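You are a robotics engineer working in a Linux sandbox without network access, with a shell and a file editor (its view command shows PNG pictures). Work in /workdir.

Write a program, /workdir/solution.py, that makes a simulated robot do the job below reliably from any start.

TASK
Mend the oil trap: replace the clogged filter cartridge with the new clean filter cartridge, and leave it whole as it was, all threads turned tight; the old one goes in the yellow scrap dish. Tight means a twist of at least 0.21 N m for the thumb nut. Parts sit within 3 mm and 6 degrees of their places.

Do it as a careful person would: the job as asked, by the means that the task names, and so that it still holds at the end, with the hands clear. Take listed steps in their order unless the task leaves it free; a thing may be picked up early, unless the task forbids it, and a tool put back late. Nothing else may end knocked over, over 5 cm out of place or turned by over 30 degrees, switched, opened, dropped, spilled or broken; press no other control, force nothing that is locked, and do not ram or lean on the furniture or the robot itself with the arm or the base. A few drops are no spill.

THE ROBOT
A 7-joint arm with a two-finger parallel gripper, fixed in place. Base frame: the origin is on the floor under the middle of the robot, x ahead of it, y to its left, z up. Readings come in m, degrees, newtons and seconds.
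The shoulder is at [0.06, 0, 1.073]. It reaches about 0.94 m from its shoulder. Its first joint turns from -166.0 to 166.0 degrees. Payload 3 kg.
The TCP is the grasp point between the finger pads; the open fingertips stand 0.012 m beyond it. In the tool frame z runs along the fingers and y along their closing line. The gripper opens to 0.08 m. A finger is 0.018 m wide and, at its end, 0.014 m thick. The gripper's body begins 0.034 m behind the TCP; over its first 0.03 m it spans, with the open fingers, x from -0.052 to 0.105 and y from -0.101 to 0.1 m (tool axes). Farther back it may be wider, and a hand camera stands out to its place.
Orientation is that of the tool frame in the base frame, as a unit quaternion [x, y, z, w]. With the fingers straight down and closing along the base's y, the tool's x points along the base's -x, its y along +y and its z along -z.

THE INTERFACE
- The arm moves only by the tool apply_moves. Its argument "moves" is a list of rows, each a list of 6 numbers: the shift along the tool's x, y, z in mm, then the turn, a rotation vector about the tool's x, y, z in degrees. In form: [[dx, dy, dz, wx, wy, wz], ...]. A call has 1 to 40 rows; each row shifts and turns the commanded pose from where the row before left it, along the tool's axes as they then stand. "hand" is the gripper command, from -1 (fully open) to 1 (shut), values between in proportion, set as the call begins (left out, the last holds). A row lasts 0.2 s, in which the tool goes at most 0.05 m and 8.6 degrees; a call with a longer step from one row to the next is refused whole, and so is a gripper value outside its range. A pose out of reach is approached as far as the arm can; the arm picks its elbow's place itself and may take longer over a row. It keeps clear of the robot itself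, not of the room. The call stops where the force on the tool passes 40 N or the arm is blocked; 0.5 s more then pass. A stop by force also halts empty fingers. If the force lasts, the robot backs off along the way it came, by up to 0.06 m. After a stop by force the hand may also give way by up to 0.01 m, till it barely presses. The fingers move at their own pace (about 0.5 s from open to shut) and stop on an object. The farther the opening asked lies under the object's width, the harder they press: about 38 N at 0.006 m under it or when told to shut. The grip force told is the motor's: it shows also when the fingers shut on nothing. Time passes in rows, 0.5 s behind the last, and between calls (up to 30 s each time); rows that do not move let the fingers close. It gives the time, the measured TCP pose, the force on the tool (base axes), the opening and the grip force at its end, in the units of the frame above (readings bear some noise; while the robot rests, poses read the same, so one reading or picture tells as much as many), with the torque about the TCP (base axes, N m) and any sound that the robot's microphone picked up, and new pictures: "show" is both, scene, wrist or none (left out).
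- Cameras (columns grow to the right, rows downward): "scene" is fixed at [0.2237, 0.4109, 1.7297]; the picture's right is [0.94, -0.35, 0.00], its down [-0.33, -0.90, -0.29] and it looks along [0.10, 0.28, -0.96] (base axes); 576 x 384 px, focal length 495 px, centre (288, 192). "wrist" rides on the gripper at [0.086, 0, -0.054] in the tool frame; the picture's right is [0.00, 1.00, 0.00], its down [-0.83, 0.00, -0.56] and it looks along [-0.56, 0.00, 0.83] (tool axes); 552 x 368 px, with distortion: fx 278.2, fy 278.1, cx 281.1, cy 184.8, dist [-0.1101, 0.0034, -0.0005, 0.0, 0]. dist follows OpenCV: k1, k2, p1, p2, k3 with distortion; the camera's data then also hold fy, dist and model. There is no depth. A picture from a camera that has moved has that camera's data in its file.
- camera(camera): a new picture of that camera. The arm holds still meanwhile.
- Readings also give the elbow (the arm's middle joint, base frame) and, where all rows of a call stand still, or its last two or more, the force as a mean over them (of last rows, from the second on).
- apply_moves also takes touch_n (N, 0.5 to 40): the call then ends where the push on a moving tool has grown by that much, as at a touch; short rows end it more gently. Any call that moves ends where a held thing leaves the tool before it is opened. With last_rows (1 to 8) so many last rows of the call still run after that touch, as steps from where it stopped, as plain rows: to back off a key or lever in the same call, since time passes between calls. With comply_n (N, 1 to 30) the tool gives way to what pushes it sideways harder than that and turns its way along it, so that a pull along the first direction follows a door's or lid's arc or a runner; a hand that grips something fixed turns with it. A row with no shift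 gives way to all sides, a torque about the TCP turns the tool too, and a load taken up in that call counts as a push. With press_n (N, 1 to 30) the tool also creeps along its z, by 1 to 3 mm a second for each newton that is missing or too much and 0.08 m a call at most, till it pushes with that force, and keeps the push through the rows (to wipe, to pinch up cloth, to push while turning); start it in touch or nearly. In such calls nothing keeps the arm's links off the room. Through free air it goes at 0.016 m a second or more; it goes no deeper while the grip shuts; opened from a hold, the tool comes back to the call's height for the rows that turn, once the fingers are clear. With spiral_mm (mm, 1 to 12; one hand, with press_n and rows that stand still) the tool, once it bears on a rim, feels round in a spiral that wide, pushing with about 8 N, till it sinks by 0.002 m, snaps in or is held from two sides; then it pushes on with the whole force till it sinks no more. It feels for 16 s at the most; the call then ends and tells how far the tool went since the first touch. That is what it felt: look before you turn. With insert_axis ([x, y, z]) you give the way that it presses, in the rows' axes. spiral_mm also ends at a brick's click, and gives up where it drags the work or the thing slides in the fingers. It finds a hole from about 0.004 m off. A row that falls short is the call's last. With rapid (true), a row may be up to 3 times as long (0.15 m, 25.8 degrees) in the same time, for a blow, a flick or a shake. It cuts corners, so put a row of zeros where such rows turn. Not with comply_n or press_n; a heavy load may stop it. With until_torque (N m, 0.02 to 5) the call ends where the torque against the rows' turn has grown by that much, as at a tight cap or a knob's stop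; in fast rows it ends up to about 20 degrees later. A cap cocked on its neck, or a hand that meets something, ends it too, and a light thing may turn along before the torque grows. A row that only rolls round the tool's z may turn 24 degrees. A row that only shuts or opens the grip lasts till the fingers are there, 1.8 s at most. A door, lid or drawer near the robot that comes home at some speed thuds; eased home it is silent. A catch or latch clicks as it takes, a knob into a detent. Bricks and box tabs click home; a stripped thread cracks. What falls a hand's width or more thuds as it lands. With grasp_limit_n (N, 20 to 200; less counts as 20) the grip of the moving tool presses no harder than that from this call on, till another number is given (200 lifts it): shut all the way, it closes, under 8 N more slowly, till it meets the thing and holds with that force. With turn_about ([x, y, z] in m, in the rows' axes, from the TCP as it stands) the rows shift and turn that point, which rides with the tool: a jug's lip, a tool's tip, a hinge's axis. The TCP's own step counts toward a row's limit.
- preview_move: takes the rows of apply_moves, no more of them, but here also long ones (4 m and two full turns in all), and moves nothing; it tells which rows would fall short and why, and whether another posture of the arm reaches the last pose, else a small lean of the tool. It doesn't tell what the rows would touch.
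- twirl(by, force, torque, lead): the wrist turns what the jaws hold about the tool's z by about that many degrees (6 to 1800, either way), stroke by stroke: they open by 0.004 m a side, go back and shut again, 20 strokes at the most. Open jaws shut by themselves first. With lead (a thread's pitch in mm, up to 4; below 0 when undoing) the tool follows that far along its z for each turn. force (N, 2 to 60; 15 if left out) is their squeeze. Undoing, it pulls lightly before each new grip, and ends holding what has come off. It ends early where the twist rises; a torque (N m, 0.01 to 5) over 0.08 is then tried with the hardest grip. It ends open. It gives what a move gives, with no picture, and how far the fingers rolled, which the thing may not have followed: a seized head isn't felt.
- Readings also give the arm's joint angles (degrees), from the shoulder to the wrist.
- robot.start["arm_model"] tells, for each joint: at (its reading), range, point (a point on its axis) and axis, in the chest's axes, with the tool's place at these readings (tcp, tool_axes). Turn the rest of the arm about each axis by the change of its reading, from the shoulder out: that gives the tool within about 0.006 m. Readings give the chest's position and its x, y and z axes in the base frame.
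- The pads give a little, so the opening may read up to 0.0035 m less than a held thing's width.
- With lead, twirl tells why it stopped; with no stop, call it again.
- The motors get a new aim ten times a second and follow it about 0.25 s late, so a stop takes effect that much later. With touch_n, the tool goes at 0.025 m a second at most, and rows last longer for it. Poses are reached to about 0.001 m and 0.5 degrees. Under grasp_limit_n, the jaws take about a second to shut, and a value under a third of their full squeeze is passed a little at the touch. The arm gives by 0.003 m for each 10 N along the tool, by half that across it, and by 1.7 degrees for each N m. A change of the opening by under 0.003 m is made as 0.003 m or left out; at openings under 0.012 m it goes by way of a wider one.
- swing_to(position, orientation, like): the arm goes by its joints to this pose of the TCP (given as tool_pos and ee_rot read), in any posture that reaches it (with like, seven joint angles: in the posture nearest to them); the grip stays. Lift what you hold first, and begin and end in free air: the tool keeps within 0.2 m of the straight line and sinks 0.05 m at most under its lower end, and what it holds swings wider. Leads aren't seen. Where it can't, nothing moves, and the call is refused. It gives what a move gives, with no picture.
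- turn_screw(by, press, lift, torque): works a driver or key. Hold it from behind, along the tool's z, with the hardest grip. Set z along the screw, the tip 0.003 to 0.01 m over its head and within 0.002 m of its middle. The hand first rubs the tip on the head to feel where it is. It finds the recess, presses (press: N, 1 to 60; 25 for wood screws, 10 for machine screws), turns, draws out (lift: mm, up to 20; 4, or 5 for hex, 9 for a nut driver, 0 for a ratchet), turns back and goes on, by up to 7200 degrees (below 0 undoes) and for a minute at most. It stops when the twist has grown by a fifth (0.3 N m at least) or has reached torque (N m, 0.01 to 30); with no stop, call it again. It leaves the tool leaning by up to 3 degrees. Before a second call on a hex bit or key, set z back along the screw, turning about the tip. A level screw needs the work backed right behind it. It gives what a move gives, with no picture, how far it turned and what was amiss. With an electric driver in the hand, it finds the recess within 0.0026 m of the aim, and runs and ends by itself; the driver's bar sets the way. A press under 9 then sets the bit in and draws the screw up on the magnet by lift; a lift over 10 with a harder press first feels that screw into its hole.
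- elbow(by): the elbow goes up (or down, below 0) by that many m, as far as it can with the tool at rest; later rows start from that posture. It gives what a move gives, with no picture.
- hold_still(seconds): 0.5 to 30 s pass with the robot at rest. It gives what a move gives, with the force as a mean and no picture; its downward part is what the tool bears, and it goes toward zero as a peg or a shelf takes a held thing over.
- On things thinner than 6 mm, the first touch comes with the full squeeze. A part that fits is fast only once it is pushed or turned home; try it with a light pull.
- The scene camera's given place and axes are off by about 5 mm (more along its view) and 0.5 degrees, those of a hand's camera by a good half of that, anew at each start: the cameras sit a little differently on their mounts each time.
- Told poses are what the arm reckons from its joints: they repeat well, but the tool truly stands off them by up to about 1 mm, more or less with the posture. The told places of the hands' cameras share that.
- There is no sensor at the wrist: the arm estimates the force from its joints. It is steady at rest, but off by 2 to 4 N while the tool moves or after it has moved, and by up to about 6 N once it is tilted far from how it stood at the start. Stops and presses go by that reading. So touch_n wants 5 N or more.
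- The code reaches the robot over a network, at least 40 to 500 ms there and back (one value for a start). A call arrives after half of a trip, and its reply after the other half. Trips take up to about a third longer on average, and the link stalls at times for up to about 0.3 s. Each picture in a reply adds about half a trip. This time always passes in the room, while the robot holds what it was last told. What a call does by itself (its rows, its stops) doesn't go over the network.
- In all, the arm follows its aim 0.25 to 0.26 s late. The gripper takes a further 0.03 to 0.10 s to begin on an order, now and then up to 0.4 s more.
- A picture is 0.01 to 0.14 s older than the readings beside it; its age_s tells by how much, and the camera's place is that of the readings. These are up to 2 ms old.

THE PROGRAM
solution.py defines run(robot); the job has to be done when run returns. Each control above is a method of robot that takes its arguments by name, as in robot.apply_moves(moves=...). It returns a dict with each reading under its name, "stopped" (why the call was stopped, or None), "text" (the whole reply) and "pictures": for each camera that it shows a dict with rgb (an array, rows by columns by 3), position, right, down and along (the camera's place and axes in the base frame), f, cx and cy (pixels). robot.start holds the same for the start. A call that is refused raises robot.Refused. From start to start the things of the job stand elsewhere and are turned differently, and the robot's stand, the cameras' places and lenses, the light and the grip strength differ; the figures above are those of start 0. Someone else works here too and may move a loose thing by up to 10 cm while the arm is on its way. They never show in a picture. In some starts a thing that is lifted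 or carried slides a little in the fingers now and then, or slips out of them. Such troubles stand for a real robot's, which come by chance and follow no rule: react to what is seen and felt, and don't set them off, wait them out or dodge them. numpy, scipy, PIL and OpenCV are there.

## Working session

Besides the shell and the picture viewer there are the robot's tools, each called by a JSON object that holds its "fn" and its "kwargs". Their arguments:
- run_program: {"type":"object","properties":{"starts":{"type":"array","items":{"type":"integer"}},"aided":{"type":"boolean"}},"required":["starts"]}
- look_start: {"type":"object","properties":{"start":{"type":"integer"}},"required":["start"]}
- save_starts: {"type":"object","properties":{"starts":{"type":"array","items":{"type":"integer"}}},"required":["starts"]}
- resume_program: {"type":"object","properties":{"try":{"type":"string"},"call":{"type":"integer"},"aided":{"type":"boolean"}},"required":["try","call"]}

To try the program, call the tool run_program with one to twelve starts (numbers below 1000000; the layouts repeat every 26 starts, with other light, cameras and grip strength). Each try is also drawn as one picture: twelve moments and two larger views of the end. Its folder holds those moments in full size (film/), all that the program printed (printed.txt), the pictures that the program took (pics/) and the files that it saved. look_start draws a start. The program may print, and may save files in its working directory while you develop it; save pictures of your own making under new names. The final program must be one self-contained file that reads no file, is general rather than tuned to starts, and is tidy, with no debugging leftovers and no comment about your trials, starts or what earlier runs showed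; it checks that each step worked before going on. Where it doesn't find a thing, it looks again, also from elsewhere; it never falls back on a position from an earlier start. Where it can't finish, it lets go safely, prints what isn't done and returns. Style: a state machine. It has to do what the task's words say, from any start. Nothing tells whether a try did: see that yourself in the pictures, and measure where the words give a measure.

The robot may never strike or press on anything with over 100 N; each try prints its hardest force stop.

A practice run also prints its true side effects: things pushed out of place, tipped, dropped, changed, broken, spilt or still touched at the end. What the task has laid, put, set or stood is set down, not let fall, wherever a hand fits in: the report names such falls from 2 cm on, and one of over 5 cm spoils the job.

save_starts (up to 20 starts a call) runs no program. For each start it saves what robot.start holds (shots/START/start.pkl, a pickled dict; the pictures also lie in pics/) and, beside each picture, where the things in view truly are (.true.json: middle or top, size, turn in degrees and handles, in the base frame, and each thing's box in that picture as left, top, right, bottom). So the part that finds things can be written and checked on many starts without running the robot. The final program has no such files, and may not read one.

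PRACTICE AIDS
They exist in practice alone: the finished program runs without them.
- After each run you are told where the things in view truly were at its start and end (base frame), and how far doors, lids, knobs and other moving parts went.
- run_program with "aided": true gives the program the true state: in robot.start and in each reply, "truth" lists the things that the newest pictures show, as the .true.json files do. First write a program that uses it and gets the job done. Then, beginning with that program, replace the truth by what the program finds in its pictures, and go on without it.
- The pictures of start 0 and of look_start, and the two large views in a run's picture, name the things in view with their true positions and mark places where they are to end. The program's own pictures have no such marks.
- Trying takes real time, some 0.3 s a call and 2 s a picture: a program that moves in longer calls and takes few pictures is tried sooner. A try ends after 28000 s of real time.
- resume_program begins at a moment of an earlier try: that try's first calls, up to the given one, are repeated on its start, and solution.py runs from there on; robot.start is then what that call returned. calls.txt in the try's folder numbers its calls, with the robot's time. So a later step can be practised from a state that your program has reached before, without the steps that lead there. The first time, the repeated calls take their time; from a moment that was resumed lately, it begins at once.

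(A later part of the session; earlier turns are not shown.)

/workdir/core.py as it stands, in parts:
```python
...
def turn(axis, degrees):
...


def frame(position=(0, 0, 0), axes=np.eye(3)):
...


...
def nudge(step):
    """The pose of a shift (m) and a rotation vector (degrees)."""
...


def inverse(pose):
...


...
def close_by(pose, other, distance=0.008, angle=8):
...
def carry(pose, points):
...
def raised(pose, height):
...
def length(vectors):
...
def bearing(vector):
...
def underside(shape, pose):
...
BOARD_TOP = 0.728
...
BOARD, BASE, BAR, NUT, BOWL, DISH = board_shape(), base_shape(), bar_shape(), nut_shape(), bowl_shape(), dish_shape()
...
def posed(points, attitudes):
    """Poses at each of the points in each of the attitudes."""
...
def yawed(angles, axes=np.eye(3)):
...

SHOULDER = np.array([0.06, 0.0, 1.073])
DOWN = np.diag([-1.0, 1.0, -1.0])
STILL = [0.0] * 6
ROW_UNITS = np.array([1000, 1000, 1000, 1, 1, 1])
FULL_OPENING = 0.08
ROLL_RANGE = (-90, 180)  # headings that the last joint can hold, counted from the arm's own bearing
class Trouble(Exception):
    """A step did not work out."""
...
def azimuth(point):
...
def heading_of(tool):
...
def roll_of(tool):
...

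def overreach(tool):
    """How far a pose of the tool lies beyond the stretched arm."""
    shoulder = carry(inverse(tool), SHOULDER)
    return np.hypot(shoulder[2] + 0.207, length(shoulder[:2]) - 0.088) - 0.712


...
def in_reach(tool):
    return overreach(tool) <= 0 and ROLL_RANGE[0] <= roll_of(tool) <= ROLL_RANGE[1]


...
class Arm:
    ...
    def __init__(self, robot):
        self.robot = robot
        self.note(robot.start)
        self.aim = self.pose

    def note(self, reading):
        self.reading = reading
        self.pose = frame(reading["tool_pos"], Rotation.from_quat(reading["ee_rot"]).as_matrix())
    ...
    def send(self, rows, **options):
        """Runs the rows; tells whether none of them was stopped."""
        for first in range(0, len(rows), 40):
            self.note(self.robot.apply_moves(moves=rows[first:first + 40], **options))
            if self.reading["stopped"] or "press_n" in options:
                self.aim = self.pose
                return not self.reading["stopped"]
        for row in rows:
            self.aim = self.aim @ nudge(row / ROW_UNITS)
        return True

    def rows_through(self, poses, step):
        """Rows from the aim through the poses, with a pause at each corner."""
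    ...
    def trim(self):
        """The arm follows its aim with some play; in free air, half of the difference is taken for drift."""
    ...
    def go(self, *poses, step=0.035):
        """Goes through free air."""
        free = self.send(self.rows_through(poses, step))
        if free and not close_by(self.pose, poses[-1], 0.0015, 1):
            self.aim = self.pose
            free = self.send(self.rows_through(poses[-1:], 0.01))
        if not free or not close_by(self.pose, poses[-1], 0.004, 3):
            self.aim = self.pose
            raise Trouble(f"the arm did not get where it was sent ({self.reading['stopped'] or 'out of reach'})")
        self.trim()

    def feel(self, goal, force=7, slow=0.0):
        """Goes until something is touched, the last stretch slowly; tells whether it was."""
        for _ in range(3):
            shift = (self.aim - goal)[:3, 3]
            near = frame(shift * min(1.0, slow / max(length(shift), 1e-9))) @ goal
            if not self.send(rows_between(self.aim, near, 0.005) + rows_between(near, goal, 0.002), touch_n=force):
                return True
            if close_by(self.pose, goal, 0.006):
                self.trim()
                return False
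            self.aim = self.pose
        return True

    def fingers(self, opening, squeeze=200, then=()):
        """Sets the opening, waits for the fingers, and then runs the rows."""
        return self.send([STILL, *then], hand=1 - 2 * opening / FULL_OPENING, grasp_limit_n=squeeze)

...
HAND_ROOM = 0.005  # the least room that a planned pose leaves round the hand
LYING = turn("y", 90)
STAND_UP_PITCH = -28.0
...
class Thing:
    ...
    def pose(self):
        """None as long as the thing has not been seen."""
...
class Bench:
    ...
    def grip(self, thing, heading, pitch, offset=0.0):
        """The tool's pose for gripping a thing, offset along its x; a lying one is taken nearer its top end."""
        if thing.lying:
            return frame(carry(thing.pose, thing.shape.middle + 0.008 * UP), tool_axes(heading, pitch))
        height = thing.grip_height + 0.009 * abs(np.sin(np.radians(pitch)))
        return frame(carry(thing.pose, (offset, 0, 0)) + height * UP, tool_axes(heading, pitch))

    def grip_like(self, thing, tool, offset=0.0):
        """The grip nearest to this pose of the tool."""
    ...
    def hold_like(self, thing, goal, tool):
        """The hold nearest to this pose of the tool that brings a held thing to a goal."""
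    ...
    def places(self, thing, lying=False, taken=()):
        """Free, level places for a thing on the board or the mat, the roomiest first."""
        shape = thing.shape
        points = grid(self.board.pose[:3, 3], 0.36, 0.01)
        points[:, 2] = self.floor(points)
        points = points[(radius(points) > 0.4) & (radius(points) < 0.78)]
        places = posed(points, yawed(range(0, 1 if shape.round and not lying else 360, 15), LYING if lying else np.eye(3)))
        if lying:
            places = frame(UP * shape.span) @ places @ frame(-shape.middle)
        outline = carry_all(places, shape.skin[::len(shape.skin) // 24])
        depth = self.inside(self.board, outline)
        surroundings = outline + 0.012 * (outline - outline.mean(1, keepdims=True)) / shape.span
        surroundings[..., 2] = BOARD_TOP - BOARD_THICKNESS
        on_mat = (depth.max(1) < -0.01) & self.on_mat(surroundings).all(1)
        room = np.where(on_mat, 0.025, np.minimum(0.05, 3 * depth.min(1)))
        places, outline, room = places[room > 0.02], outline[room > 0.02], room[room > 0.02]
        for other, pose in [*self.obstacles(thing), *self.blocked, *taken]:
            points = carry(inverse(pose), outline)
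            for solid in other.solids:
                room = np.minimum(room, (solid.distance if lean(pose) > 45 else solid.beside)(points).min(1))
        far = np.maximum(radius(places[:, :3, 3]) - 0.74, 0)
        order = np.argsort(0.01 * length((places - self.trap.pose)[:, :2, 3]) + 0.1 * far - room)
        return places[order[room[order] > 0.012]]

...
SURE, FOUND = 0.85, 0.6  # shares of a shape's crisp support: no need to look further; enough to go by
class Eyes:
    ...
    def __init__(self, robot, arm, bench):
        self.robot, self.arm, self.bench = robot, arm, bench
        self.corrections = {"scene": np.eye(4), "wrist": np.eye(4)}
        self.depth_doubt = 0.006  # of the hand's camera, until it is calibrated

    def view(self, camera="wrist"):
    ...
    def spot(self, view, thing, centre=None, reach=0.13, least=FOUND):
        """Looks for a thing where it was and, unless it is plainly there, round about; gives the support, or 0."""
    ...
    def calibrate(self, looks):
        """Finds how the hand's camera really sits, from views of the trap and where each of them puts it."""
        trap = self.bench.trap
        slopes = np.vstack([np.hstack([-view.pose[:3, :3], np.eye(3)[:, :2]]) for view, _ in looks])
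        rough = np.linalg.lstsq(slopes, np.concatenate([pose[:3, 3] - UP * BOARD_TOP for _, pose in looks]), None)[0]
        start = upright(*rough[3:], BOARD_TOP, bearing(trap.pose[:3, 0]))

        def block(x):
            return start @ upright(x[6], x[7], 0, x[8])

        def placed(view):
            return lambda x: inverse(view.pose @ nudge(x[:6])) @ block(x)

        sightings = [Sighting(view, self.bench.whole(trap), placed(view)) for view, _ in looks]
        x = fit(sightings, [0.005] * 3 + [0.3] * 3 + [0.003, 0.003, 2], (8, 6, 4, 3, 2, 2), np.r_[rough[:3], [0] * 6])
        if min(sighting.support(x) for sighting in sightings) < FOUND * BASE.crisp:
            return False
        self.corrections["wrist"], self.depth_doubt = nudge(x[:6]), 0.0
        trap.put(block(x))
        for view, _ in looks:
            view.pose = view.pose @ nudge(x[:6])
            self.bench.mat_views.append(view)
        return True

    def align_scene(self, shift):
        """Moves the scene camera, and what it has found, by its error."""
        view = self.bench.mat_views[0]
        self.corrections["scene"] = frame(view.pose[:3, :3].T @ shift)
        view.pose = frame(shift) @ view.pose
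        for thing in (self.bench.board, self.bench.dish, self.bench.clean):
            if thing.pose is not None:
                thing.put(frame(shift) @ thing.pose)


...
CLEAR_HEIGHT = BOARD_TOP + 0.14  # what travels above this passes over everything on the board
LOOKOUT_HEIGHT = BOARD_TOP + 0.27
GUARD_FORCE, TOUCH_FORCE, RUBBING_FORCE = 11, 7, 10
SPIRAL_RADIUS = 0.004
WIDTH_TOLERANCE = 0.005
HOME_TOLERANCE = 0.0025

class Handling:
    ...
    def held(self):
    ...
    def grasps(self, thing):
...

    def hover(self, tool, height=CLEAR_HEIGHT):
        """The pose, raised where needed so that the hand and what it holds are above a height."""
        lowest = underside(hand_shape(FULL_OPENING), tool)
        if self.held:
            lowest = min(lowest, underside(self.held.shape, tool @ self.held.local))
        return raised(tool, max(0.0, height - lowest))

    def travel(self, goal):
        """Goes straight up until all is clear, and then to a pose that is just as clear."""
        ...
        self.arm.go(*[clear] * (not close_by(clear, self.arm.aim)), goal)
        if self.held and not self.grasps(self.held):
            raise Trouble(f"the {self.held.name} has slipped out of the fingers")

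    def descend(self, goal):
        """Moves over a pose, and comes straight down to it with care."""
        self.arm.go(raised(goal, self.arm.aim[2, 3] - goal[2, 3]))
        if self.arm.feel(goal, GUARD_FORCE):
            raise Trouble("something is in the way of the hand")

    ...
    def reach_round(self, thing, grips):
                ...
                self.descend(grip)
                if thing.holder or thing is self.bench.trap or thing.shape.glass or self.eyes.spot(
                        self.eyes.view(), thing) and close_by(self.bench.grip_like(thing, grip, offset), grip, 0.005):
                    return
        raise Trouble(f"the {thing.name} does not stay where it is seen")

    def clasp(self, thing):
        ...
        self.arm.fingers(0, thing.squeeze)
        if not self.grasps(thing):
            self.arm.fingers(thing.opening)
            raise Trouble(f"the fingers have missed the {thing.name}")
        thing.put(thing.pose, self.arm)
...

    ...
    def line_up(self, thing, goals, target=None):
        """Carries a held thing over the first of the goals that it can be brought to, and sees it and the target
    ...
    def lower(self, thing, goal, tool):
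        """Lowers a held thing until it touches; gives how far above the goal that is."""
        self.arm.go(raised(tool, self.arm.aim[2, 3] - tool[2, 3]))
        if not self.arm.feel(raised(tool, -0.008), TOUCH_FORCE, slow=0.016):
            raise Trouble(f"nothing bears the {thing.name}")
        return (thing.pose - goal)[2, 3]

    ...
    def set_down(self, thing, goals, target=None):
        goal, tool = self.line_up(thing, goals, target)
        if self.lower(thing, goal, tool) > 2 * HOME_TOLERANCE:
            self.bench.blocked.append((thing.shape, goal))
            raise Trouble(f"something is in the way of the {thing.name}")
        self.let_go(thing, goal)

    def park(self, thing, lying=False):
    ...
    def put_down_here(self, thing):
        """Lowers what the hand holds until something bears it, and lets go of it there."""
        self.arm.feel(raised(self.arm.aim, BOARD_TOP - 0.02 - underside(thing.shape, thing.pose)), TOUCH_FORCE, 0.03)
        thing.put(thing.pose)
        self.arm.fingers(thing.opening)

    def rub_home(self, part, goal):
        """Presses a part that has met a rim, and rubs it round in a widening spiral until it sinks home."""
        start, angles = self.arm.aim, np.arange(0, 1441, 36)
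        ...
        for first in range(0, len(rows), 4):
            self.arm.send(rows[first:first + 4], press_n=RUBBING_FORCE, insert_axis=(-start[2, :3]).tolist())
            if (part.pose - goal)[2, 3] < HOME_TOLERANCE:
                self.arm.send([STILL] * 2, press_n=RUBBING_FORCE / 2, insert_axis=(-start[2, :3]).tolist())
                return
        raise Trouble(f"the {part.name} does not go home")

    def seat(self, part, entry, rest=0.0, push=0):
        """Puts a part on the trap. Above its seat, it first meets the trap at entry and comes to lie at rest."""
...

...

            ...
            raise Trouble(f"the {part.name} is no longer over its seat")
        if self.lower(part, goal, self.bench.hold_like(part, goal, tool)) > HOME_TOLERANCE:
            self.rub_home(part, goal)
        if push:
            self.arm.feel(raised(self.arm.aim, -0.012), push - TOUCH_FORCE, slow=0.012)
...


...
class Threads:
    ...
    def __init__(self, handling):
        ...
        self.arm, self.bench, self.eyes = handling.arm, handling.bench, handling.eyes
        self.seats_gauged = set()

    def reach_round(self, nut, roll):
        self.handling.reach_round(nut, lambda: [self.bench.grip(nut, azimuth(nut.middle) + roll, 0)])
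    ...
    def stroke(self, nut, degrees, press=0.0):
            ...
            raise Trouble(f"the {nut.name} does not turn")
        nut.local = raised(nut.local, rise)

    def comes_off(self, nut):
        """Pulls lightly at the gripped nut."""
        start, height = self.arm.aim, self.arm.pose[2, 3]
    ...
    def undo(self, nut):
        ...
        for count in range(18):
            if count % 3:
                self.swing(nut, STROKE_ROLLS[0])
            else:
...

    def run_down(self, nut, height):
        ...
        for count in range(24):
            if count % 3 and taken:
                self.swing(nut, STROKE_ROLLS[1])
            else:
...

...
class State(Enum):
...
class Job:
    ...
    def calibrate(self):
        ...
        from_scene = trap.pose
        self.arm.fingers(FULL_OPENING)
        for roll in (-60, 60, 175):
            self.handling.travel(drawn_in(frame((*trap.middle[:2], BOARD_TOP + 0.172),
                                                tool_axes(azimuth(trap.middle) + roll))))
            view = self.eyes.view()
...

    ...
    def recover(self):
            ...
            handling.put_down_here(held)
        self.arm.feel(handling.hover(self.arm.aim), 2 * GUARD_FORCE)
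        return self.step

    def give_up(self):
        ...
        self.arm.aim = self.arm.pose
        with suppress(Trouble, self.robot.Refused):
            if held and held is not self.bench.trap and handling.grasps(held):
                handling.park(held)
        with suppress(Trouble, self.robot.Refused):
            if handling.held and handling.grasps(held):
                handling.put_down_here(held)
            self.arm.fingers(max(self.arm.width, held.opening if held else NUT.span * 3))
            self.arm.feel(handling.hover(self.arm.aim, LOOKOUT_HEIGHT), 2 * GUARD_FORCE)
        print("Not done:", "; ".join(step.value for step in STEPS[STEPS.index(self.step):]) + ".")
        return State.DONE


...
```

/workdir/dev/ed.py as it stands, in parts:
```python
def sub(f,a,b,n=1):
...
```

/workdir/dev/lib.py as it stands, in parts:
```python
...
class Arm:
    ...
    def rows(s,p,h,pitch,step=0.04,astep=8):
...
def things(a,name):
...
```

View /tmp/a.png

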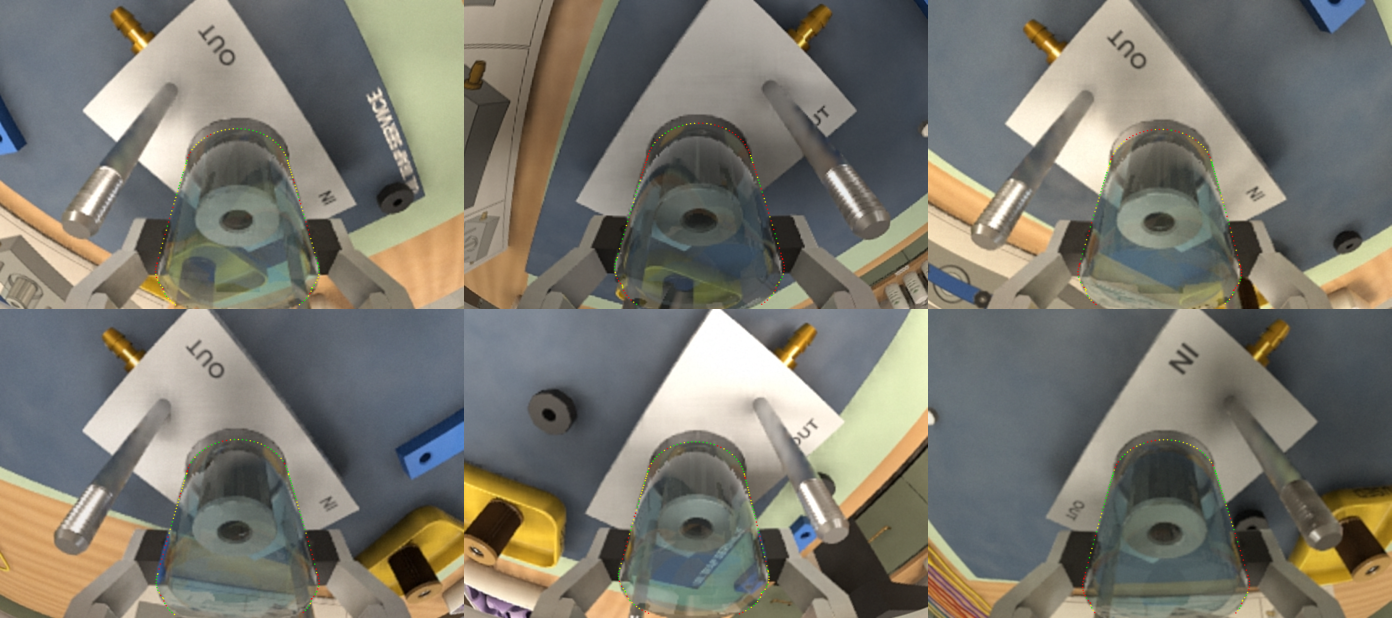

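```bash
cd /workdir; cat dev/ed.py; cat > /tmp/p1.py <<'E'
exec(open('/workdir/dev/ed.py').read())
sub('e_arm','''def overreach(tool):
    """How far a pose of the tool lies beyond the stretched arm."""
    shoulder = carry(inverse(tool), SHOULDER)
    return np.hypot(shoulder[2] + 0.207, length(shoulder[:2]) - 0.088) - 0.712
''','''def span_to(tool):
    """The way from the shoulder to the wrist, along the tool's axis and across it."""
    shoulder = carry(inverse(tool), SHOULDER)
    return np.array([-shoulder[2] - 0.207, length(shoulder[:2]) - 0.088])


def overreach(tool):
    """How far a pose of the tool lies beyond the stretched arm."""
    return length(span_to(tool)) - 0.712


def backbend(tool):
    """Degrees by which the hand is bent outward from the forearm."""
    span = length(span_to(tool))
    return np.degrees(np.arccos(min(1, (FOREARM ** 2 + span ** 2 - UPPER_ARM ** 2) / (2 * FOREARM * span)))) \\
        - bearing(span_to(tool))
''')
sub('e_arm','''    return overreach(tool) <= 0 and ROLL_RANGE[0] <= roll_of(tool) <= ROLL_RANGE[1]''',
'''    return overreach(tool) <= 0 and backbend(tool) < 12 and ROLL_RANGE[0] <= roll_of(tool) <= ROLL_RANGE[1]''')
sub('e_arm','''SHOULDER = np.array([0.06, 0.0, 1.073])
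''','''SHOULDER = np.array([0.06, 0.0, 1.073])
UPPER_ARM, FOREARM = 0.327, 0.393
''')
sub('e_arm','''        self.aim = self.pose

    def note(self, reading):''','''        self.aim = self.pose
        self.cramped = False  # whether its posture has kept the arm from a pose

    def note(self, reading):''')
sub('e_arm','''            self.note(self.robot.apply_moves(moves=rows[first:first + 40], **options))
''','''            self.note(self.robot.apply_moves(moves=rows[first:first + 40], **options))
            self.cramped |= "out of reach" in self.reading["text"]
''')
sub('e_arm','''    def feel(self, goal''','''    def straighten(self, toward):
        """Swings the arm from a high pose into its plain posture: elbow up, and pointing toward a place."""
        way, roll = azimuth(toward), np.clip(roll_of(self.pose), 0, 90)
        axes = Rotation.from_matrix(turn("z", way + roll - heading_of(self.pose)) @ self.pose[:3, :3])
        self.cramped = False
        self.note(self.robot.swing_to(position=(SHOULDER + 0.52 * turn("z", way)[:, 0]).tolist(),
                                      orientation=axes.as_quat().tolist(), like=[way, -8, 0, 128, 0, 60, -roll]))
        self.aim = self.pose

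    def feel(self, goal''')
sub('e_arm','hand=1 - 2 * opening / FULL_OPENING,','hand=max(-1, 1 - 2 * opening / FULL_OPENING),')
sub('e_arm','''        self.trim()

    def straighten''','''        self.cramped = False
        self.trim()

    def straighten''')

sub('f_bench','''        height = thing.grip_height + 0.009 * abs(np.sin(np.radians(pitch)))
''','''        height = max(thing.grip_height, 0.0135 + 0.009 * abs(np.sin(np.radians(pitch))))
''')
sub('f_bench','''        places = posed(points, yawed(range(0, 1 if shape.round and not lying else 360, 15), LYING if lying else np.eye(3)))
''','''        turns = [0] if shape.round and not lying else range(0, 360, 15)
        places = posed(points, yawed(turns, LYING if lying else np.eye(3)))
''')
sub('f_bench','''(depth.max(1) < -0.01) & self''','''(depth.max(1) < -0.01) & (depth.min(1) > -MAT_MARGIN) & self''')
sub('f_bench','''LYING = turn''','''MAT_MARGIN = 0.075  # the mat under the board shows round it by this much at most
LYING = turn''')

sub('h_hand','''    def hover(self''','''    def check_hold(self):
        if self.held and not self.grasps(self.held):
            raise Trouble(f"the {self.held.name} has slipped out of the fingers")

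    def hover(self''')
sub('h_hand','''goal)
        if self.held and not self.grasps(self.held):
            raise Trouble(f"the {self.held.name} has slipped out of the fingers")
''','''goal)
        self.check_hold()
''')
sub('h_hand','''        if self.arm.feel(goal, GUARD_FORCE):
            raise''','''        touched = self.arm.feel(goal, GUARD_FORCE)
        self.check_hold()
        if touched:
            raise''')
sub('h_hand','''                if thing.holder or thing is self.bench.trap or thing.shape.glass or self.eyes.spot(
                        self.eyes.view(), thing) and close_by(self.bench.grip_like(thing, grip, offset), grip, 0.005):
                    return
''','''                if thing.holder is None and thing is not self.bench.trap and not thing.shape.glass:
                    self.eyes.spot(self.eyes.view(), thing, least=SURE)
                if close_by(self.bench.grip_like(thing, grip, offset), grip, 0.005):
                    return
''')
sub('h_hand','''        """Lowers a held thing until it touches; gives how far above the goal that is."""
        self.arm.go(raised(tool, self.arm.aim[2, 3] - tool[2, 3]))
        if not self.arm.feel(raised(tool, -0.008), TOUCH_FORCE, slow=0.016):
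            raise Trouble(f"nothing bears the {thing.name}")
''','''        """Lowers a held thing until it touches, or clearly below the goal; gives how far above the goal it is."""
        self.arm.go(raised(tool, self.arm.aim[2, 3] - tool[2, 3]))
        self.arm.feel(raised(tool, -0.009), TOUCH_FORCE, slow=0.017)
        self.check_hold()
''')
sub('h_hand','''        goal, tool = self.line_up(thing, goals, target)
        if self.lower(thing, goal, tool) > 2 * HOME_TOLERANCE:
            self.bench.blocked.append((thing.shape, goal))
            raise Trouble(f"something is in the way of the {thing.name}")
''','''        """Sets a held thing down at a goal; glass may touch early, having slid in the fingers unseen."""
        goal, tool = self.line_up(thing, goals, target)
        if not -REST_TOLERANCE < self.lower(thing, goal, tool) < REST_TOLERANCE + 0.015 * thing.shape.glass:
            self.bench.blocked.append((thing.shape, goal))
            raise Trouble(f"the {thing.name} does not come to rest at its place")
''')
sub('h_hand','''WIDTH_TOLERANCE = 0.005
HOME_TOLERANCE = 0.0025''','''WIDTH_TOLERANCE, REST_TOLERANCE, HOME_TOLERANCE = 0.005, 0.005, 0.0025''')
sub('h_hand','''        if not self.grasps(thing):
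            raise Trouble(f"the {thing.name} has slipped out of the fingers")
        arm.send''','''        self.check_hold()
        arm.send''')
sub('h_hand','''        self.arm.feel(raised(self.arm.aim, BOARD_TOP - 0.02 - underside(thing.shape, thing.pose)), TOUCH_FORCE, 0.03)
''','''        depth = underside(thing.shape, thing.pose) - BOARD_TOP + 0.02
        if not self.arm.feel(raised(self.arm.aim, -depth), TOUCH_FORCE, slow=0.03):
            raise Trouble(f"nothing bears the {thing.name}")
''')
sub('h_hand','''        """Presses a part that has met a rim, and rubs it round in a widening spiral until it sinks home."""''',
'''        """Presses a part that has met a rim, and rubs it round in a widening spiral; tells whether it sank home."""''')
sub('h_hand','''.tolist())
            if (part.pose - goal)[2, 3] < HOME_TOLERANCE:''','''.tolist())
            self.check_hold()
            if (part.pose - goal)[2, 3] < HOME_TOLERANCE:''')
sub('h_hand','''                return
        raise Trouble(f"the {part.name} does not go home")
''','''                return True
        return False
''')
sub('h_hand','''        if self.lower(part, goal, self.bench.hold_like(part, goal, tool)) > HOME_TOLERANCE:
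            self.rub_home(part, goal)
''','''        height = self.lower(part, goal, self.bench.hold_like(part, goal, tool))
        if height < -REST_TOLERANCE or height > HOME_TOLERANCE and not self.rub_home(part, goal):
            self.withdraw()
            self.park(part)
            raise Trouble(f"the {part.name} has not gone home, and is to be gripped afresh")
''')
sub('h_hand','''    def descend(self''','''    def withdraw(self, height=CLEAR_HEIGHT):
        """Goes straight up with care, from wherever the hand has come to be."""
        self.arm.aim = self.arm.pose
        self.arm.feel(self.hover(self.arm.aim, height), 2 * GUARD_FORCE)

    def descend(self''')

sub('i_nuts','''        self.seats_gauged = set()
''','''        self.seats_gauged = set()
        self.centred = True  # whether the last stroke ran true
''')
sub('i_nuts','''        nut.local = raised(nut.local, rise)

''','''        nut.local = raised(nut.local, rise)
        self.centred = length((self.arm.pose - self.arm.aim)[:2, 3]) < 0.002

''')
sub('i_nuts','            if count % 3:\n','            if count % 3 and self.centred:\n')
sub('i_nuts','            if count % 3 and taken:\n','            if count % 3 and self.centred and taken:\n')

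sub('j_job','''        self.arm.fingers(FULL_OPENING)
        for roll''','''        self.arm.fingers(FULL_OPENING)
        if not self.failures[State.CALIBRATE]:
            self.handling.straighten()
        for roll''')
sub('j_job','''        self.arm.feel(handling.hover(self.arm.aim), 2 * GUARD_FORCE)
        return self.step''','''        if self.arm.cramped:
            handling.straighten()
        handling.withdraw()
        return self.step''')
sub('h_hand','''    def descend(self''','''    def straighten(self):
        """Brings the arm into its plain posture, well above the things."""
        self.withdraw(LOOKOUT_HEIGHT)
        if close_by(self.hover(self.arm.pose, LOOKOUT_HEIGHT), self.arm.pose, 0.03):
            self.arm.straighten(self.bench.board.middle)

    def descend(self''')
sub('j_job','''        with suppress(Trouble, self.robot.Refused):
            if held and held is not self.bench.trap and handling.grasps(held):
                handling.park(held)
        with suppress(Trouble, self.robot.Refused):
            if handling.held and handling.grasps(held):
                handling.put_down_here(held)
            self.arm.fingers(max(self.arm.width, held.opening if held else NUT.span * 3))
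            self.arm.feel(handling.hover(self.arm.aim, LOOKOUT_HEIGHT), 2 * GUARD_FORCE)
''','''        for set_down in [handling.shift] * 2 * (held is not self.bench.trap) + [handling.put_down_here]:
            with suppress(Trouble, self.robot.Refused):
                if handling.held and handling.grasps(held):
                    set_down(held)
        with suppress(self.robot.Refused):
            if not (handling.held and handling.grasps(held)):
                self.arm.fingers(max(self.arm.width, self.bench.nuts[0].opening))
            handling.withdraw(LOOKOUT_HEIGHT)
''')
E
python3 /tmp/p1.py; grep -n "cramped" src/*.py
```

```text
def sub(f,a,b,n=1):
    f='/workdir/'+f; s=open(f).read(); assert s.count(a)>=1,(f,a); assert n==0 or s.count(a)==1,('many',f,a); open(f,'w').write(s.replace(a,b))
def between(f,a,b,new):
    "replace from the start of a up to (not including) b; b=None: to the end"
    f='/workdir/'+f; s=open(f).read(); assert s.count(a)==1,(f,a,s.count(a)); i=s.index(a); j=len(s) if b is None else s.index(b,i+1); open(f,'w').write(s[:i]+new+s[j:])Traceback (most recent call last):
  File "/tmp/p1.py", line 2, in <module>
    sub('e_arm','''def overreach(tool):
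    ~~~^^^^^^^^^^^^^^^^^^^^^^^^^^^^^^^^
        """How far a pose of the tool lies beyond the stretched arm."""
        ^^^^^^^^^^^^^^^^^^^^^^^^^^^^^^^^^^^^^^^^^^^^^^^^^^^^^^^^^^^^^^^
    ...<17 lines>...
            - bearing(span_to(tool))
            ^^^^^^^^^^^^^^^^^^^^^^^^
    ''')
    ^^^^
  File "<string>", line 2, in sub
FileNotFoundError: [Errno 2] No such file or directory: '/workdir/e_arm'
```

```bash
cd /workdir; sed -i "s#f='/workdir/'+f;#f='/workdir/'+(f if '.' in f else 'src/'+f+'.py');#" dev/ed.py; python3 - <<'E'
s=open('/tmp/p1.py').read()
s=s.replace('''        if not self.failures[State.CALIBRATE]:
            self.handling.straighten()''','''        with suppress(self.robot.Refused):
            self.handling.straighten()''')
open('/tmp/p1.py','w').write(s)
E
python3 /tmp/p1.py; grep -n "cramped" src/*.py; awk 'length>120{print FILENAME": "FNR}' src/*.py; cat dev/plan.py | head -70
```

```text
src/e_arm.py:92:        self.cramped = False  # whether its posture has kept the arm from a pose
src/e_arm.py:105:            self.cramped |= "out of reach" in self.reading["text"]
src/e_arm.py:133:        self.cramped = False
src/e_arm.py:140:        self.cramped = False
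src/j_job.py:210:        if self.arm.cramped:
"offline planner test on all layouts, with random displacements of parked things"
import sys; sys.path.insert(0,'/workdir/dev')
from t import *
class Hand: pose=frame((0,0,2.)); width=0.08
ims=[]; rng=np.random.default_rng(1); N=int(sys.argv[1]); stats={}
for s in map(int,sys.argv[2:]) if sys.argv[2:] else range(26):
    v=shot(s); b=Bench(); t0=time.time(); H=Hand(); e=Eyes(None,H,b); out=[]
    ok=[e.find_board(v)]+[e.spot(v,th,b.board.middle,0.4) for th in (b.trap,b.dish,b.clean)]
    t=truth(v,'oil trap base')[0]; e.align_scene(np.r_[t['centre'][:2]-b.trap.pose[:2,3],0]); b.trap.put(upright(*t['centre'][:2],BOARD_TOP,bearing(b.trap.pose[:3,0]))); T=b.trap.pose
    out.append(f"{all(ok) or ok} {1e3*length(b.clean.middle-truth(v,'clean filter cartridge')[0]['centre']):.0f}")
    desc=lambda th,g:'r%d p%d room%d'%(roll_of(g),round(np.degrees(np.arcsin(g[2,0]))),1e3*b.room(th,g))
    def pick(th,g): H.pose=g; th.put(th.pose,H)
    def park(th,lying=False):
        p=next(b.parking(th,lying)); out.append(f'{th.name[:3]}:{1e3*b.room(th,b.holds(th,th.local,p)[0]):.0f}'+'M'*bool(underside(th.shape,p)<0.724)); th.put(p)
    def moved(th):
        P=th.pose; res=stats.setdefault(th.name[-4:],{})
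        for k in range(N):
            for _ in range(50):
                q=frame(rng.uniform(.04,.1)*turn('z',rng.uniform(0,360))[:,0])@P@upright(0,0,0,rng.uniform(-15,15)); d=b.inside(b.board,carry(q,th.shape.skin))
                if (d.min()>0 if P[2,3]>.724 else d.max()<0) and all(gap(th.shape,q,*o)>0.004 for o in b.obstacles(th)): break
            else: continue
            th.put(q); r='ok'
            if next(b.grips(th),None) is None:
                r='none'+' far'*bool(radius(q[:3,3])>.8)
                if th is b.bar:
                    try: t1=time.time(); b.way_out(th); r='drawn'+' slow'*(time.time()-t1>20)
                    except Trouble: pass
            res[r]=res.get(r,0)+1
        th.put(P)
    try:
        if b.clean.lying:
            if not b.standing_grips(b.clean): g=next(b.grips(b.clean)); out.append('ly '+desc(b.clean,g)); pick(b.clean,g); park(b.clean,True)
            pick(b.clean,b.standing_grips(b.clean)[0]); park(b.clean)
        moved(b.clean)
        if not b.handy(b.clean): g=next(b.grips(b.clean)); out.append('far '+desc(b.clean,g)); pick(b.clean,g); park(b.clean)
        if b.stud_reach(b.trap.pose)>0.797:
            g=next(b.grips(b.trap)); p=b.trap_place(); out.append('TRAP %s %d'%(desc(b.trap,g),1e3*length((p-T)[:3,3]))); b.trap.put(p)
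        for th in (*b.nuts,b.bar,b.bowl):
            g=next(b.grips(th)) if th.shape is not NUT else b.grip(th,azimuth(th.middle)+45,0); pick(th,g); park(th)
        g,tool=next((g,tl[0]) for g in b.grips(b.clogged) for p in b.dish_places() for tl in [[x for x in b.holds(b.clogged,inverse(g)@b.clogged.pose,p)]] if tl)
        b.clogged.put(b.dish_places()[0]); parked=b.obstacles(b.board)
        for th in (b.clean,b.bowl,b.bar,*b.nuts[::-1]):
            g,tool=next((g,tl[0]) for g in b.grips(th) for tl in [b.holds(th,inverse(g)@th.pose,b.trap.pose@th.seat)] if tl)
            moved(th); th.holder,th.local=b.trap,th.seat
        if not b.way_is_free(b.trap,T): out.append('NO WAY BACK')
    except Exception as e: out.append('FAIL '+repr(e)); parked=b.obstacles(b.board)
    print(s,'%.0fs'%(time.time()-t0),'|'.join(out),flush=True)
    X,Y=np.meshgrid(np.arange(-.33,.33,.002),np.arange(.18,-.26,-.002)); P=carry(b.board.pose,np.stack([X,Y,0*X-.008],-1))
    im=np.full((220,330,3),255,np.uint8); im[b.on_mat(P)]=(200,255,200); I=inverse(b.board.pose)
    for sh,p in parked+[(BOARD,b.board.pose)]:
        for q in carry(I@p,sh.skin): cv2.circle(im,(int(165+q[0]*500),int(90-q[1]*500)),1,(0,0,0) if sh in(BOARD,FIXTURES) else (200,0,0) if sh is not CLEAN else (0,150,0),-1)
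    q=carry(I,SHOULDER); cv2.circle(im,(int(165+q[0]*500),int(90-q[1]*500)),int(.785*500),(0,0,255),1); cv2.putText(im,str(s),(3,15),0,0.6,(0,0,255),2); ims.append(im)
sheet(ims,5,f'/tmp/plan{sys.argv[2] if sys.argv[2:] else ""}.png'); print(stats)
```

```bash
cd /workdir; cat > /tmp/p2.py <<'E'
exec(open('/workdir/dev/ed.py').read())
sub('g_eyes','''        self.corrections = {"scene": np.eye(4), "wrist": np.eye(4)}
''','''        self.corrections = {"scene": np.eye(4), "wrist": np.eye(4)}  # of the cameras' told places
''')
sub('g_eyes','''        self.corrections["wrist"], self.depth_doubt = nudge(x[:6]), 0.0
''','''        self.corrections["wrist"] = self.corrections["wrist"] @ nudge(x[:6])
        self.depth_doubt = 0.0
''')
sub('g_eyes','''        self.corrections["scene"] = frame(view.pose[:3, :3].T @ shift)
''','''        self.corrections["scene"] = self.corrections["scene"] @ frame(view.pose[:3, :3].T @ shift)
''')
E
python3 /tmp/p2.py; (python3 dev/plan.py 0 0 1 2 3 4 5 6 7 8 9 10 11 12 > /tmp/pa.txt &  python3 dev/plan.py 0 13 14 15 16 17 18 19 20 21 22 23 24 25 > /tmp/pb.txt; wait); cut -c1-150 /tmp/pa.txt /tmp/pb.txt; python3 dev/mk.py
```

```text
0 18s True 3|ly r126 p20 room20|cle:20|cle:11|fir:11|sec:15|cla:11M|bow:20
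1 15s True 1|fir:20|sec:20|cla:14|bow:20
2 13s True 1|far r15 p-30 room20|cle:20|fir:15|sec:14M|cla:13M|bow:20
3 16s True 1|fir:20|sec:19|cla:17|bow:20
4 17s True 1|far r35 p-20 room20|cle:20|TRAP r-19 p-10 room20 80|fir:20|sec:10|cla:11M|bow:20
5 15s True 1|TRAP r104 p0 room20 31|fir:20|sec:20|cla:20|bow:20
6 15s True 1|fir:15|sec:20|cla:10M|bow:20
7 14s True 1|far r-5 p-20 room11|cle:18|fir:14|sec:20|cla:10M|bow:20
8 14s True 0|fir:15|sec:20|cla:14|bow:20
9 14s True 1|TRAP r111 p0 room20 39|fir:20|sec:20|cla:10M|bow:20
10 14s True 2|TRAP r-42 p0 room20 36|fir:20|sec:20|cla:20|bow:20
11 14s True 13|far r175 p40 room20|cle:20|fir:16|sec:15|cla:10M|bow:20
12 13s True 1|fir:20|sec:20|cla:20|bow:20
{'idge': {}, 'bowl': {}, ' bar': {}, ' nut': {}}
1905 linesTraceback (most recent call last):
  File "/workdir/dev/plan.py", line 3, in <module>
    from t import *
  File "/workdir/dev/t.py", line 33, in <module>
    MT=frame((0.0858,-0.0003,-0.0538),np.array([[0,-0.8269,-0.5623],[1,0,0],[0,-0.5623,0.8269]]))
       ^^^^^
NameError: name 'frame' is not defined
```

```bash
cd /workdir; python3 dev/plan.py 0 13 14 15 16 17 18 19 20 21 22 23 24 25 | cut -c1-150; python3 dev/mk.py
```

```text
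13 14s True 1|fir:20|sec:20|cla:20|bow:20
14 12s True 1|TRAP r131 p0 room20 36|fir:20|sec:20|cla:14|bow:20
15 15s True 2|fir:20|sec:20|cla:20|bow:20
16 11s True 3|fir:20|sec:20|cla:14|bow:20
17 12s True 2|TRAP r-40 p0 room20 14|fir:20|sec:20|cla:18|bow:20
18 12s True 2|far r45 p-10 room20|cle:20|fir:13|sec:20|cla:10M|bow:20
19 14s True 3|far r25 p-30 room18|cle:20|fir:11|sec:20|cla:13|bow:20
20 15s True 1|TRAP r134 p0 room20 36|fir:20|sec:20|cla:20|bow:20
21 16s True 3|fir:20|sec:17|cla:13|bow:20
22 15s True 2|far r-5 p-40 room10|cle:20|fir:20|sec:20|cla:12|bow:20
23 14s True 1|fir:20|sec:20|cla:20|bow:20
24 13s True 1|fir:20|sec:15|cla:11M|bow:20
25 15s True 2|fir:20|sec:20|cla:14|bow:20
{'idge': {}, 'bowl': {}, ' bar': {}, ' nut': {}}
1905 lines
```

{"fn": "run_program", "kwargs": {"starts": [0,11,18,6,10,12,14,15], "aided": true}}

```text
start 0: the program ran to its end; ended at 810 s after 422 calls; force stops 0; side effects: none; picture: runs/024_start0/film.png
truly, at the start (base frame, m): oil trap base middle [0.326, 0.672, 0.787], turned 18.0 degrees; clean filter cartridge middle [0.593, 0.614, 0.739], turned 86.0 degrees; trap bowl middle [0.326, 0.672, 0.788], turned 18.0 degrees; clamp bar middle [0.326, 0.672, 0.827], turned 18.0 degrees; thumb nut middle [0.273, 0.654, 0.84], turned 18.0 degrees; thumb nut middle [0.379, 0.689, 0.84], turned 18.0 degrees; clogged filter cartridge middle [0.326, 0.672, 0.78], turned 18.0 degrees; yellow scrap dish top [0.12, 0.785, 0.732], turned 0.0 degrees
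truly, at the end (base frame, m): oil trap base middle [0.326, 0.669, 0.787], turned 19.0 degrees; clean filter cartridge middle [0.326, 0.669, 0.78], turned 11.0 degrees; trap bowl middle [0.326, 0.67, 0.788], turned 87.0 degrees; clamp bar middle [0.326, 0.67, 0.827], turned 18.0 degrees; thumb nut middle [0.273, 0.651, 0.84], turned 115.0 degrees; thumb nut middle [0.379, 0.687, 0.84], turned -112.0 degrees; clogged filter cartridge middle [0.122, 0.781, 0.757], turned 36.0 degrees; yellow scrap dish top [0.12, 0.785, 0.732], turned 0.0 degrees; parts board middle [0.31, 0.705, 0.727], turned 0.0 degrees; scrap dish middle [0.12, 0.785, 0.74], turned 0.0 degrees
Trying to fit the bowl: the fingers have missed the bowl.
The oil trap is mended, and the clogged cartridge is in the scrap dish.
calls 422 sim 810s real 1193s cpu 55s

start 11: the program ran to its end; ended at 823 s after 400 calls; force stops 0; side effects: none; picture: runs/024_start11/film.png
truly, at the start (base frame, m): oil trap base middle [0.457, 0.556, 0.787], turned -21.0 degrees; clean filter cartridge middle [0.708, 0.581, 0.753], turned -162.0 degrees; trap bowl middle [0.457, 0.556, 0.788], turned -21.0 degrees; clamp bar middle [0.457, 0.556, 0.827], turned -21.0 degrees; thumb nut middle [0.405, 0.576, 0.84], turned -21.0 degrees; thumb nut middle [0.509, 0.536, 0.84], turned -21.0 degrees; clogged filter cartridge middle [0.457, 0.556, 0.78], turned -21.0 degrees; yellow scrap dish top [0.27, 0.685, 0.732], turned 0.0 degrees
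truly, at the end (base frame, m): oil trap base middle [0.458, 0.557, 0.787], turned -21.0 degrees; clean filter cartridge middle [0.458, 0.557, 0.78], turned -119.0 degrees; trap bowl middle [0.458, 0.556, 0.788], turned -2.0 degrees; clamp bar middle [0.458, 0.557, 0.827], turned -21.0 degrees; thumb nut middle [0.406, 0.577, 0.84], turned -171.0 degrees; thumb nut middle [0.51, 0.536, 0.84], turned -159.0 degrees; clogged filter cartridge middle [0.27, 0.685, 0.757], turned 8.0 degrees; yellow scrap dish top [0.27, 0.685, 0.732], turned 0.0 degrees; parts board middle [0.46, 0.605, 0.727], turned 0.0 degrees; scrap dish middle [0.27, 0.685, 0.74], turned 0.0 degrees
The oil trap is mended, and the clogged cartridge is in the scrap dish.
calls 400 sim 822s real 1193s cpu 39s

start 18: the program ran to its end; ended at 26 s after 25 calls; force stops 0; side effects: none; picture: runs/024_start18/film.png
truly, at the start (base frame, m): oil trap base middle [0.241, 0.7, 0.787], turned -29.0 degrees; clean filter cartridge middle [0.485, 0.679, 0.753], turned -95.0 degrees; trap bowl middle [0.241, 0.7, 0.788], turned -29.0 degrees; clamp bar middle [0.241, 0.7, 0.827], turned -29.0 degrees; thumb nut middle [0.192, 0.728, 0.84], turned -29.0 degrees; thumb nut middle [0.29, 0.673, 0.84], turned -29.0 degrees; clogged filter cartridge middle [0.241, 0.7, 0.78], turned -29.0 degrees; yellow scrap dish top [0.069, 0.846, 0.732], turned -2.0 degrees
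truly, at the end (base frame, m): oil trap base middle [0.241, 0.7, 0.787], turned -29.0 degrees; clean filter cartridge middle [0.485, 0.679, 0.753], turned -95.0 degrees; trap bowl middle [0.241, 0.7, 0.788], turned -29.0 degrees; clamp bar middle [0.241, 0.7, 0.827], turned -29.0 degrees; thumb nut middle [0.192, 0.728, 0.84], turned -29.0 degrees; thumb nut middle [0.29, 0.673, 0.84], turned -29.0 degrees; clogged filter cartridge middle [0.241, 0.7, 0.78], turned -29.0 degrees; yellow scrap dish top [0.069, 0.846, 0.732], turned -2.0 degrees; scrap dish middle [0.069, 0.846, 0.74], turned -2.0 degrees
Trying to measure the trap: the arm did not get where it was sent (out of reach).
Trying to measure the trap: it found no way there; nothing moved.
Trying to measure the trap: the arm did not get where it was sent (out of reach).
Trying to measure the trap: it found no way there; nothing moved.
Trying to measure the trap: the arm did not get where it was sent (out of reach).
Not done: measure the trap; stand the clean cartridge within reach; bring the trap within reach; take off the thumb nuts; take off the clamp bar; take off the bowl; put the clogged cartridge in the scrap dish; fit the clean cartridge; fit the bowl; fit the clamp bar; screw on the thumb nuts; tighten the thumb nuts; put the trap back; check the work.
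calls 25 sim 26s real 38s cpu 6s

start 6: the program ran to its end; ended at 846 s after 381 calls; force stops 0; side effects: none; picture: runs/024_start6/film.png
truly, at the start (base frame, m): oil trap base middle [0.455, 0.636, 0.787], turned 13.0 degrees; clean filter cartridge middle [0.465, 0.477, 0.753], turned 121.0 degrees; trap bowl middle [0.455, 0.636, 0.788], turned 13.0 degrees; clamp bar middle [0.455, 0.636, 0.827], turned 13.0 degrees; thumb nut middle [0.401, 0.623, 0.84], turned 13.0 degrees; thumb nut middle [0.51, 0.648, 0.84], turned 13.0 degrees; clogged filter cartridge middle [0.455, 0.636, 0.78], turned 13.0 degrees; yellow scrap dish top [0.195, 0.552, 0.732], turned -101.0 degrees
truly, at the end (base frame, m): oil trap base middle [0.456, 0.636, 0.787], turned 12.0 degrees; clean filter cartridge middle [0.456, 0.636, 0.78], turned 160.0 degrees; trap bowl middle [0.457, 0.635, 0.788], turned 81.0 degrees; clamp bar middle [0.456, 0.636, 0.827], turned 11.0 degrees; thumb nut middle [0.401, 0.624, 0.84], turned 104.0 degrees; thumb nut middle [0.511, 0.647, 0.84], turned -116.0 degrees; clogged filter cartridge middle [0.196, 0.553, 0.757], turned 29.0 degrees; yellow scrap dish top [0.196, 0.552, 0.732], turned -101.0 degrees; parts board middle [0.344, 0.552, 0.727], turned 5.0 degrees; scrap dish middle [0.196, 0.552, 0.74], turned -101.0 degrees; yellow toner plug middle [0.634, 0.592, 0.726], turned -180.0 degrees; yellow toner plug middle [0.656, 0.652, 0.726], turned 180.0 degrees; oil trap leaflet middle [0.282, 0.875, 0.853], turned 3.0 degrees; purple toner plug middle [0.677, 0.592, 0.726], turned -180.0 degrees; purple toner plug middle [0.698, 0.652, 0.726], turned 180.0 degrees; red toner plug middle [0.719, 0.592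, 0.726], turned -180.0 degrees
The oil trap is mended, and the clogged cartridge is in the scrap dish.
calls 381 sim 845s real 1170s cpu 37s

start 10: the program ran to its end; ended at 942 s after 431 calls; force stops 1, the hardest at 40 N; side effects: none; picture: runs/024_start10/film.png
truly, at the start (base frame, m): oil trap base middle [0.282, 0.757, 0.787], turned 31.0 degrees; clean filter cartridge middle [0.183, 0.624, 0.753], turned -13.0 degrees; trap bowl middle [0.282, 0.757, 0.788], turned 31.0 degrees; clamp bar middle [0.282, 0.757, 0.827], turned 31.0 degrees; thumb nut middle [0.233, 0.728, 0.84], turned 31.0 degrees; thumb nut middle [0.33, 0.785, 0.84], turned 31.0 degrees; clogged filter cartridge middle [0.282, 0.757, 0.78], turned 31.0 degrees; yellow scrap dish top [0.047, 0.761, 0.732], turned -124.0 degrees; purple face towel middle [-0.276, 0.8, 0.743], its own corners [[-0.354, 0.728, 0.728], [-0.197, 0.722, 0.739], [-0.205, 0.864, 0.753], [-0.332, 0.816, 0.763]], 29% lying open; white towel dish middle [-0.275, 0.8, 0.74], turned 0.0 degrees
truly, at the end (base frame, m): oil trap base middle [0.282, 0.756, 0.787], turned 31.0 degrees; clean filter cartridge middle [0.282, 0.756, 0.78], turned 117.0 degrees; trap bowl middle [0.283, 0.756, 0.788], turned 61.0 degrees; clamp bar middle [0.282, 0.757, 0.827], turned 31.0 degrees; thumb nut middle [0.234, 0.727, 0.84], turned -131.0 degrees; thumb nut middle [0.33, 0.785, 0.84], turned -75.0 degrees; clogged filter cartridge middle [0.049, 0.762, 0.757], turned 23.0 degrees; yellow scrap dish top [0.047, 0.762, 0.732], turned -124.0 degrees; parts board middle [0.147, 0.701, 0.727], turned 3.0 degrees; scrap dish middle [0.047, 0.762, 0.74], turned -124.0 degrees; yellow toner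 plug middle [0.484, 0.742, 0.726], turned -180.0 degrees; purple toner plug middle [0.527, 0.742, 0.726], turned -180.0 degrees; yellow toner plug middle [0.505, 0.802, 0.726], turned -180.0 degrees; purple toner plug middle [0.548, 0.802, 0.726], turned -180.0 degrees; red toner plug middle [0.569, 0.742, 0.726], turned -180.0 degrees; oil trap leaflet middle [0.122, 1.037, 0.853], turned 12.0 degrees
The oil trap is mended, and the clogged cartridge is in the scrap dish.
calls 431 sim 941s real 1559s cpu 37s

start 12: the program ran to its end; ended at 711 s after 389 calls; force stops 0; side effects: none; picture: runs/024_start12/film.png
truly, at the start (base frame, m): oil trap base middle [0.783, 0.106, 0.787], turned -42.0 degrees; clean filter cartridge middle [0.764, -0.023, 0.753], turned 145.0 degrees; trap bowl middle [0.783, 0.106, 0.788], turned -42.0 degrees; clamp bar middle [0.783, 0.106, 0.827], turned -42.0 degrees; thumb nut middle [0.742, 0.144, 0.84], turned -42.0 degrees; thumb nut middle [0.825, 0.069, 0.84], turned -42.0 degrees; clogged filter cartridge middle [0.783, 0.106, 0.78], turned -42.0 degrees; yellow scrap dish top [0.603, 0.283, 0.732], turned -110.0 degrees
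truly, at the end (base frame, m): oil trap base middle [0.783, 0.106, 0.787], turned -42.0 degrees; clean filter cartridge middle [0.783, 0.106, 0.78], turned 96.0 degrees; trap bowl middle [0.784, 0.105, 0.788], turned 8.0 degrees; clamp bar middle [0.784, 0.106, 0.827], turned -42.0 degrees; thumb nut middle [0.741, 0.143, 0.84], turned 38.0 degrees; thumb nut middle [0.825, 0.068, 0.84], turned -173.0 degrees; clogged filter cartridge middle [0.605, 0.283, 0.757], turned -22.0 degrees; yellow scrap dish top [0.603, 0.283, 0.732], turned -110.0 degrees; parts board middle [0.639, 0.164, 0.727], turned -45.0 degrees; scrap dish middle [0.603, 0.283, 0.74], turned -110.0 degrees; yellow toner plug middle [0.867, -0.03, 0.726], turned 135.0 degrees; yellow toner plug middle [0.925, -0.003, 0.726], turned 135.0 degrees; purple toner plug middle [0.897, -0.06, 0.726], turned 135.0 degrees; oil trap leaflet middle [0.854, 0.398, 0.853], turned -43.0 degrees; purple toner plug middle [0.955, -0.033, 0.726], turned 135.0 degrees; red toner plug middle [0.927, -0.09, 0.726], turned 135.0 degrees
Trying to measure the trap: the trap is not where it was.
The oil trap is mended, and the clogged cartridge is in the scrap dish.
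calls 389 sim 711s real 1112s cpu 40s

start 14: the program ran to its end; ended at 753 s after 413 calls; force stops 0; side effects: none; picture: runs/024_start14/film.png
truly, at the start (base frame, m): oil trap base middle [0.289, 0.762, 0.787], turned 25.0 degrees; clean filter cartridge middle [0.465, 0.68, 0.753], turned 125.0 degrees; trap bowl middle [0.289, 0.762, 0.788], turned 25.0 degrees; clamp bar middle [0.289, 0.762, 0.827], turned 25.0 degrees; thumb nut middle [0.238, 0.738, 0.84], turned 25.0 degrees; thumb nut middle [0.34, 0.785, 0.84], turned 25.0 degrees; clogged filter cartridge middle [0.289, 0.762, 0.78], turned 25.0 degrees; yellow scrap dish top [0.07, 0.785, 0.732], turned 0.0 degrees; parts board middle [0.26, 0.705, 0.727], turned 0.0 degrees
truly, at the end (base frame, m): oil trap base middle [0.289, 0.761, 0.787], turned 24.0 degrees; clean filter cartridge middle [0.289, 0.761, 0.78], turned 82.0 degrees; trap bowl middle [0.289, 0.761, 0.788], turned -56.0 degrees; clamp bar middle [0.289, 0.761, 0.827], turned 24.0 degrees; thumb nut middle [0.238, 0.738, 0.84], turned -109.0 degrees; thumb nut middle [0.34, 0.784, 0.84], turned 170.0 degrees; clogged filter cartridge middle [0.07, 0.786, 0.757], turned 16.0 degrees; yellow scrap dish top [0.07, 0.785, 0.732], turned 0.0 degrees; parts board middle [0.26, 0.705, 0.727], turned 0.0 degrees; scrap dish middle [0.07, 0.785, 0.74], turned 0.0 degrees; oil trap leaflet middle [0.261, 1.017, 0.853], turned 4.0 degrees; yellow toner plug middle [0.584, 0.742, 0.726], turned -180.0 degrees
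The oil trap is mended, and the clogged cartridge is in the scrap dish.
calls 413 sim 753s real 1136s cpu 36s

start 15: the program ran to its end; ended at 721 s after 390 calls; force stops 0; side effects: none; picture: runs/024_start15/film.png
truly, at the start (base frame, m): oil trap base middle [0.358, 0.683, 0.787], turned -14.0 degrees; clean filter cartridge middle [0.287, 0.541, 0.753], turned -119.0 degrees; trap bowl middle [0.358, 0.683, 0.788], turned -14.0 degrees; clamp bar middle [0.358, 0.683, 0.827], turned -14.0 degrees; thumb nut middle [0.304, 0.697, 0.84], turned -14.0 degrees; thumb nut middle [0.412, 0.669, 0.84], turned -14.0 degrees; clogged filter cartridge middle [0.358, 0.683, 0.78], turned -14.0 degrees; yellow scrap dish top [0.158, 0.685, 0.732], turned 171.0 degrees; parts board middle [0.262, 0.613, 0.727], turned -2.0 degrees; scrap dish middle [0.158, 0.685, 0.74], turned 171.0 degrees
truly, at the end (base frame, m): oil trap base middle [0.357, 0.683, 0.787], turned -15.0 degrees; clean filter cartridge middle [0.357, 0.683, 0.78], turned -92.0 degrees; trap bowl middle [0.357, 0.682, 0.788], turned 5.0 degrees; clamp bar middle [0.357, 0.683, 0.827], turned -15.0 degrees; thumb nut middle [0.303, 0.697, 0.84], turned 57.0 degrees; thumb nut middle [0.411, 0.669, 0.84], turned -178.0 degrees; clogged filter cartridge middle [0.16, 0.685, 0.757], turned 2.0 degrees; yellow scrap dish top [0.158, 0.685, 0.732], turned 171.0 degrees; parts board middle [0.262, 0.613, 0.727], turned -2.0 degrees; scrap dish middle [0.158, 0.685, 0.74], turned 171.0 degrees; oil trap leaflet middle [0.272, 0.932, 0.853], turned 4.0 degrees; yellow toner plug middle [0.584, 0.642, 0.726], turned -180.0 degrees; yellow toner plug middle [0.605, 0.702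, 0.726], turned -180.0 degrees; purple toner plug middle [0.627, 0.642, 0.726], turned -180.0 degrees; purple toner plug middle [0.648, 0.702, 0.726], turned -180.0 degrees
Trying to fit the clean cartridge: the fingers have missed the clean cartridge.
The oil trap is mended, and the clogged cartridge is in the scrap dish.
calls 390 sim 720s real 1084s cpu 43s
```

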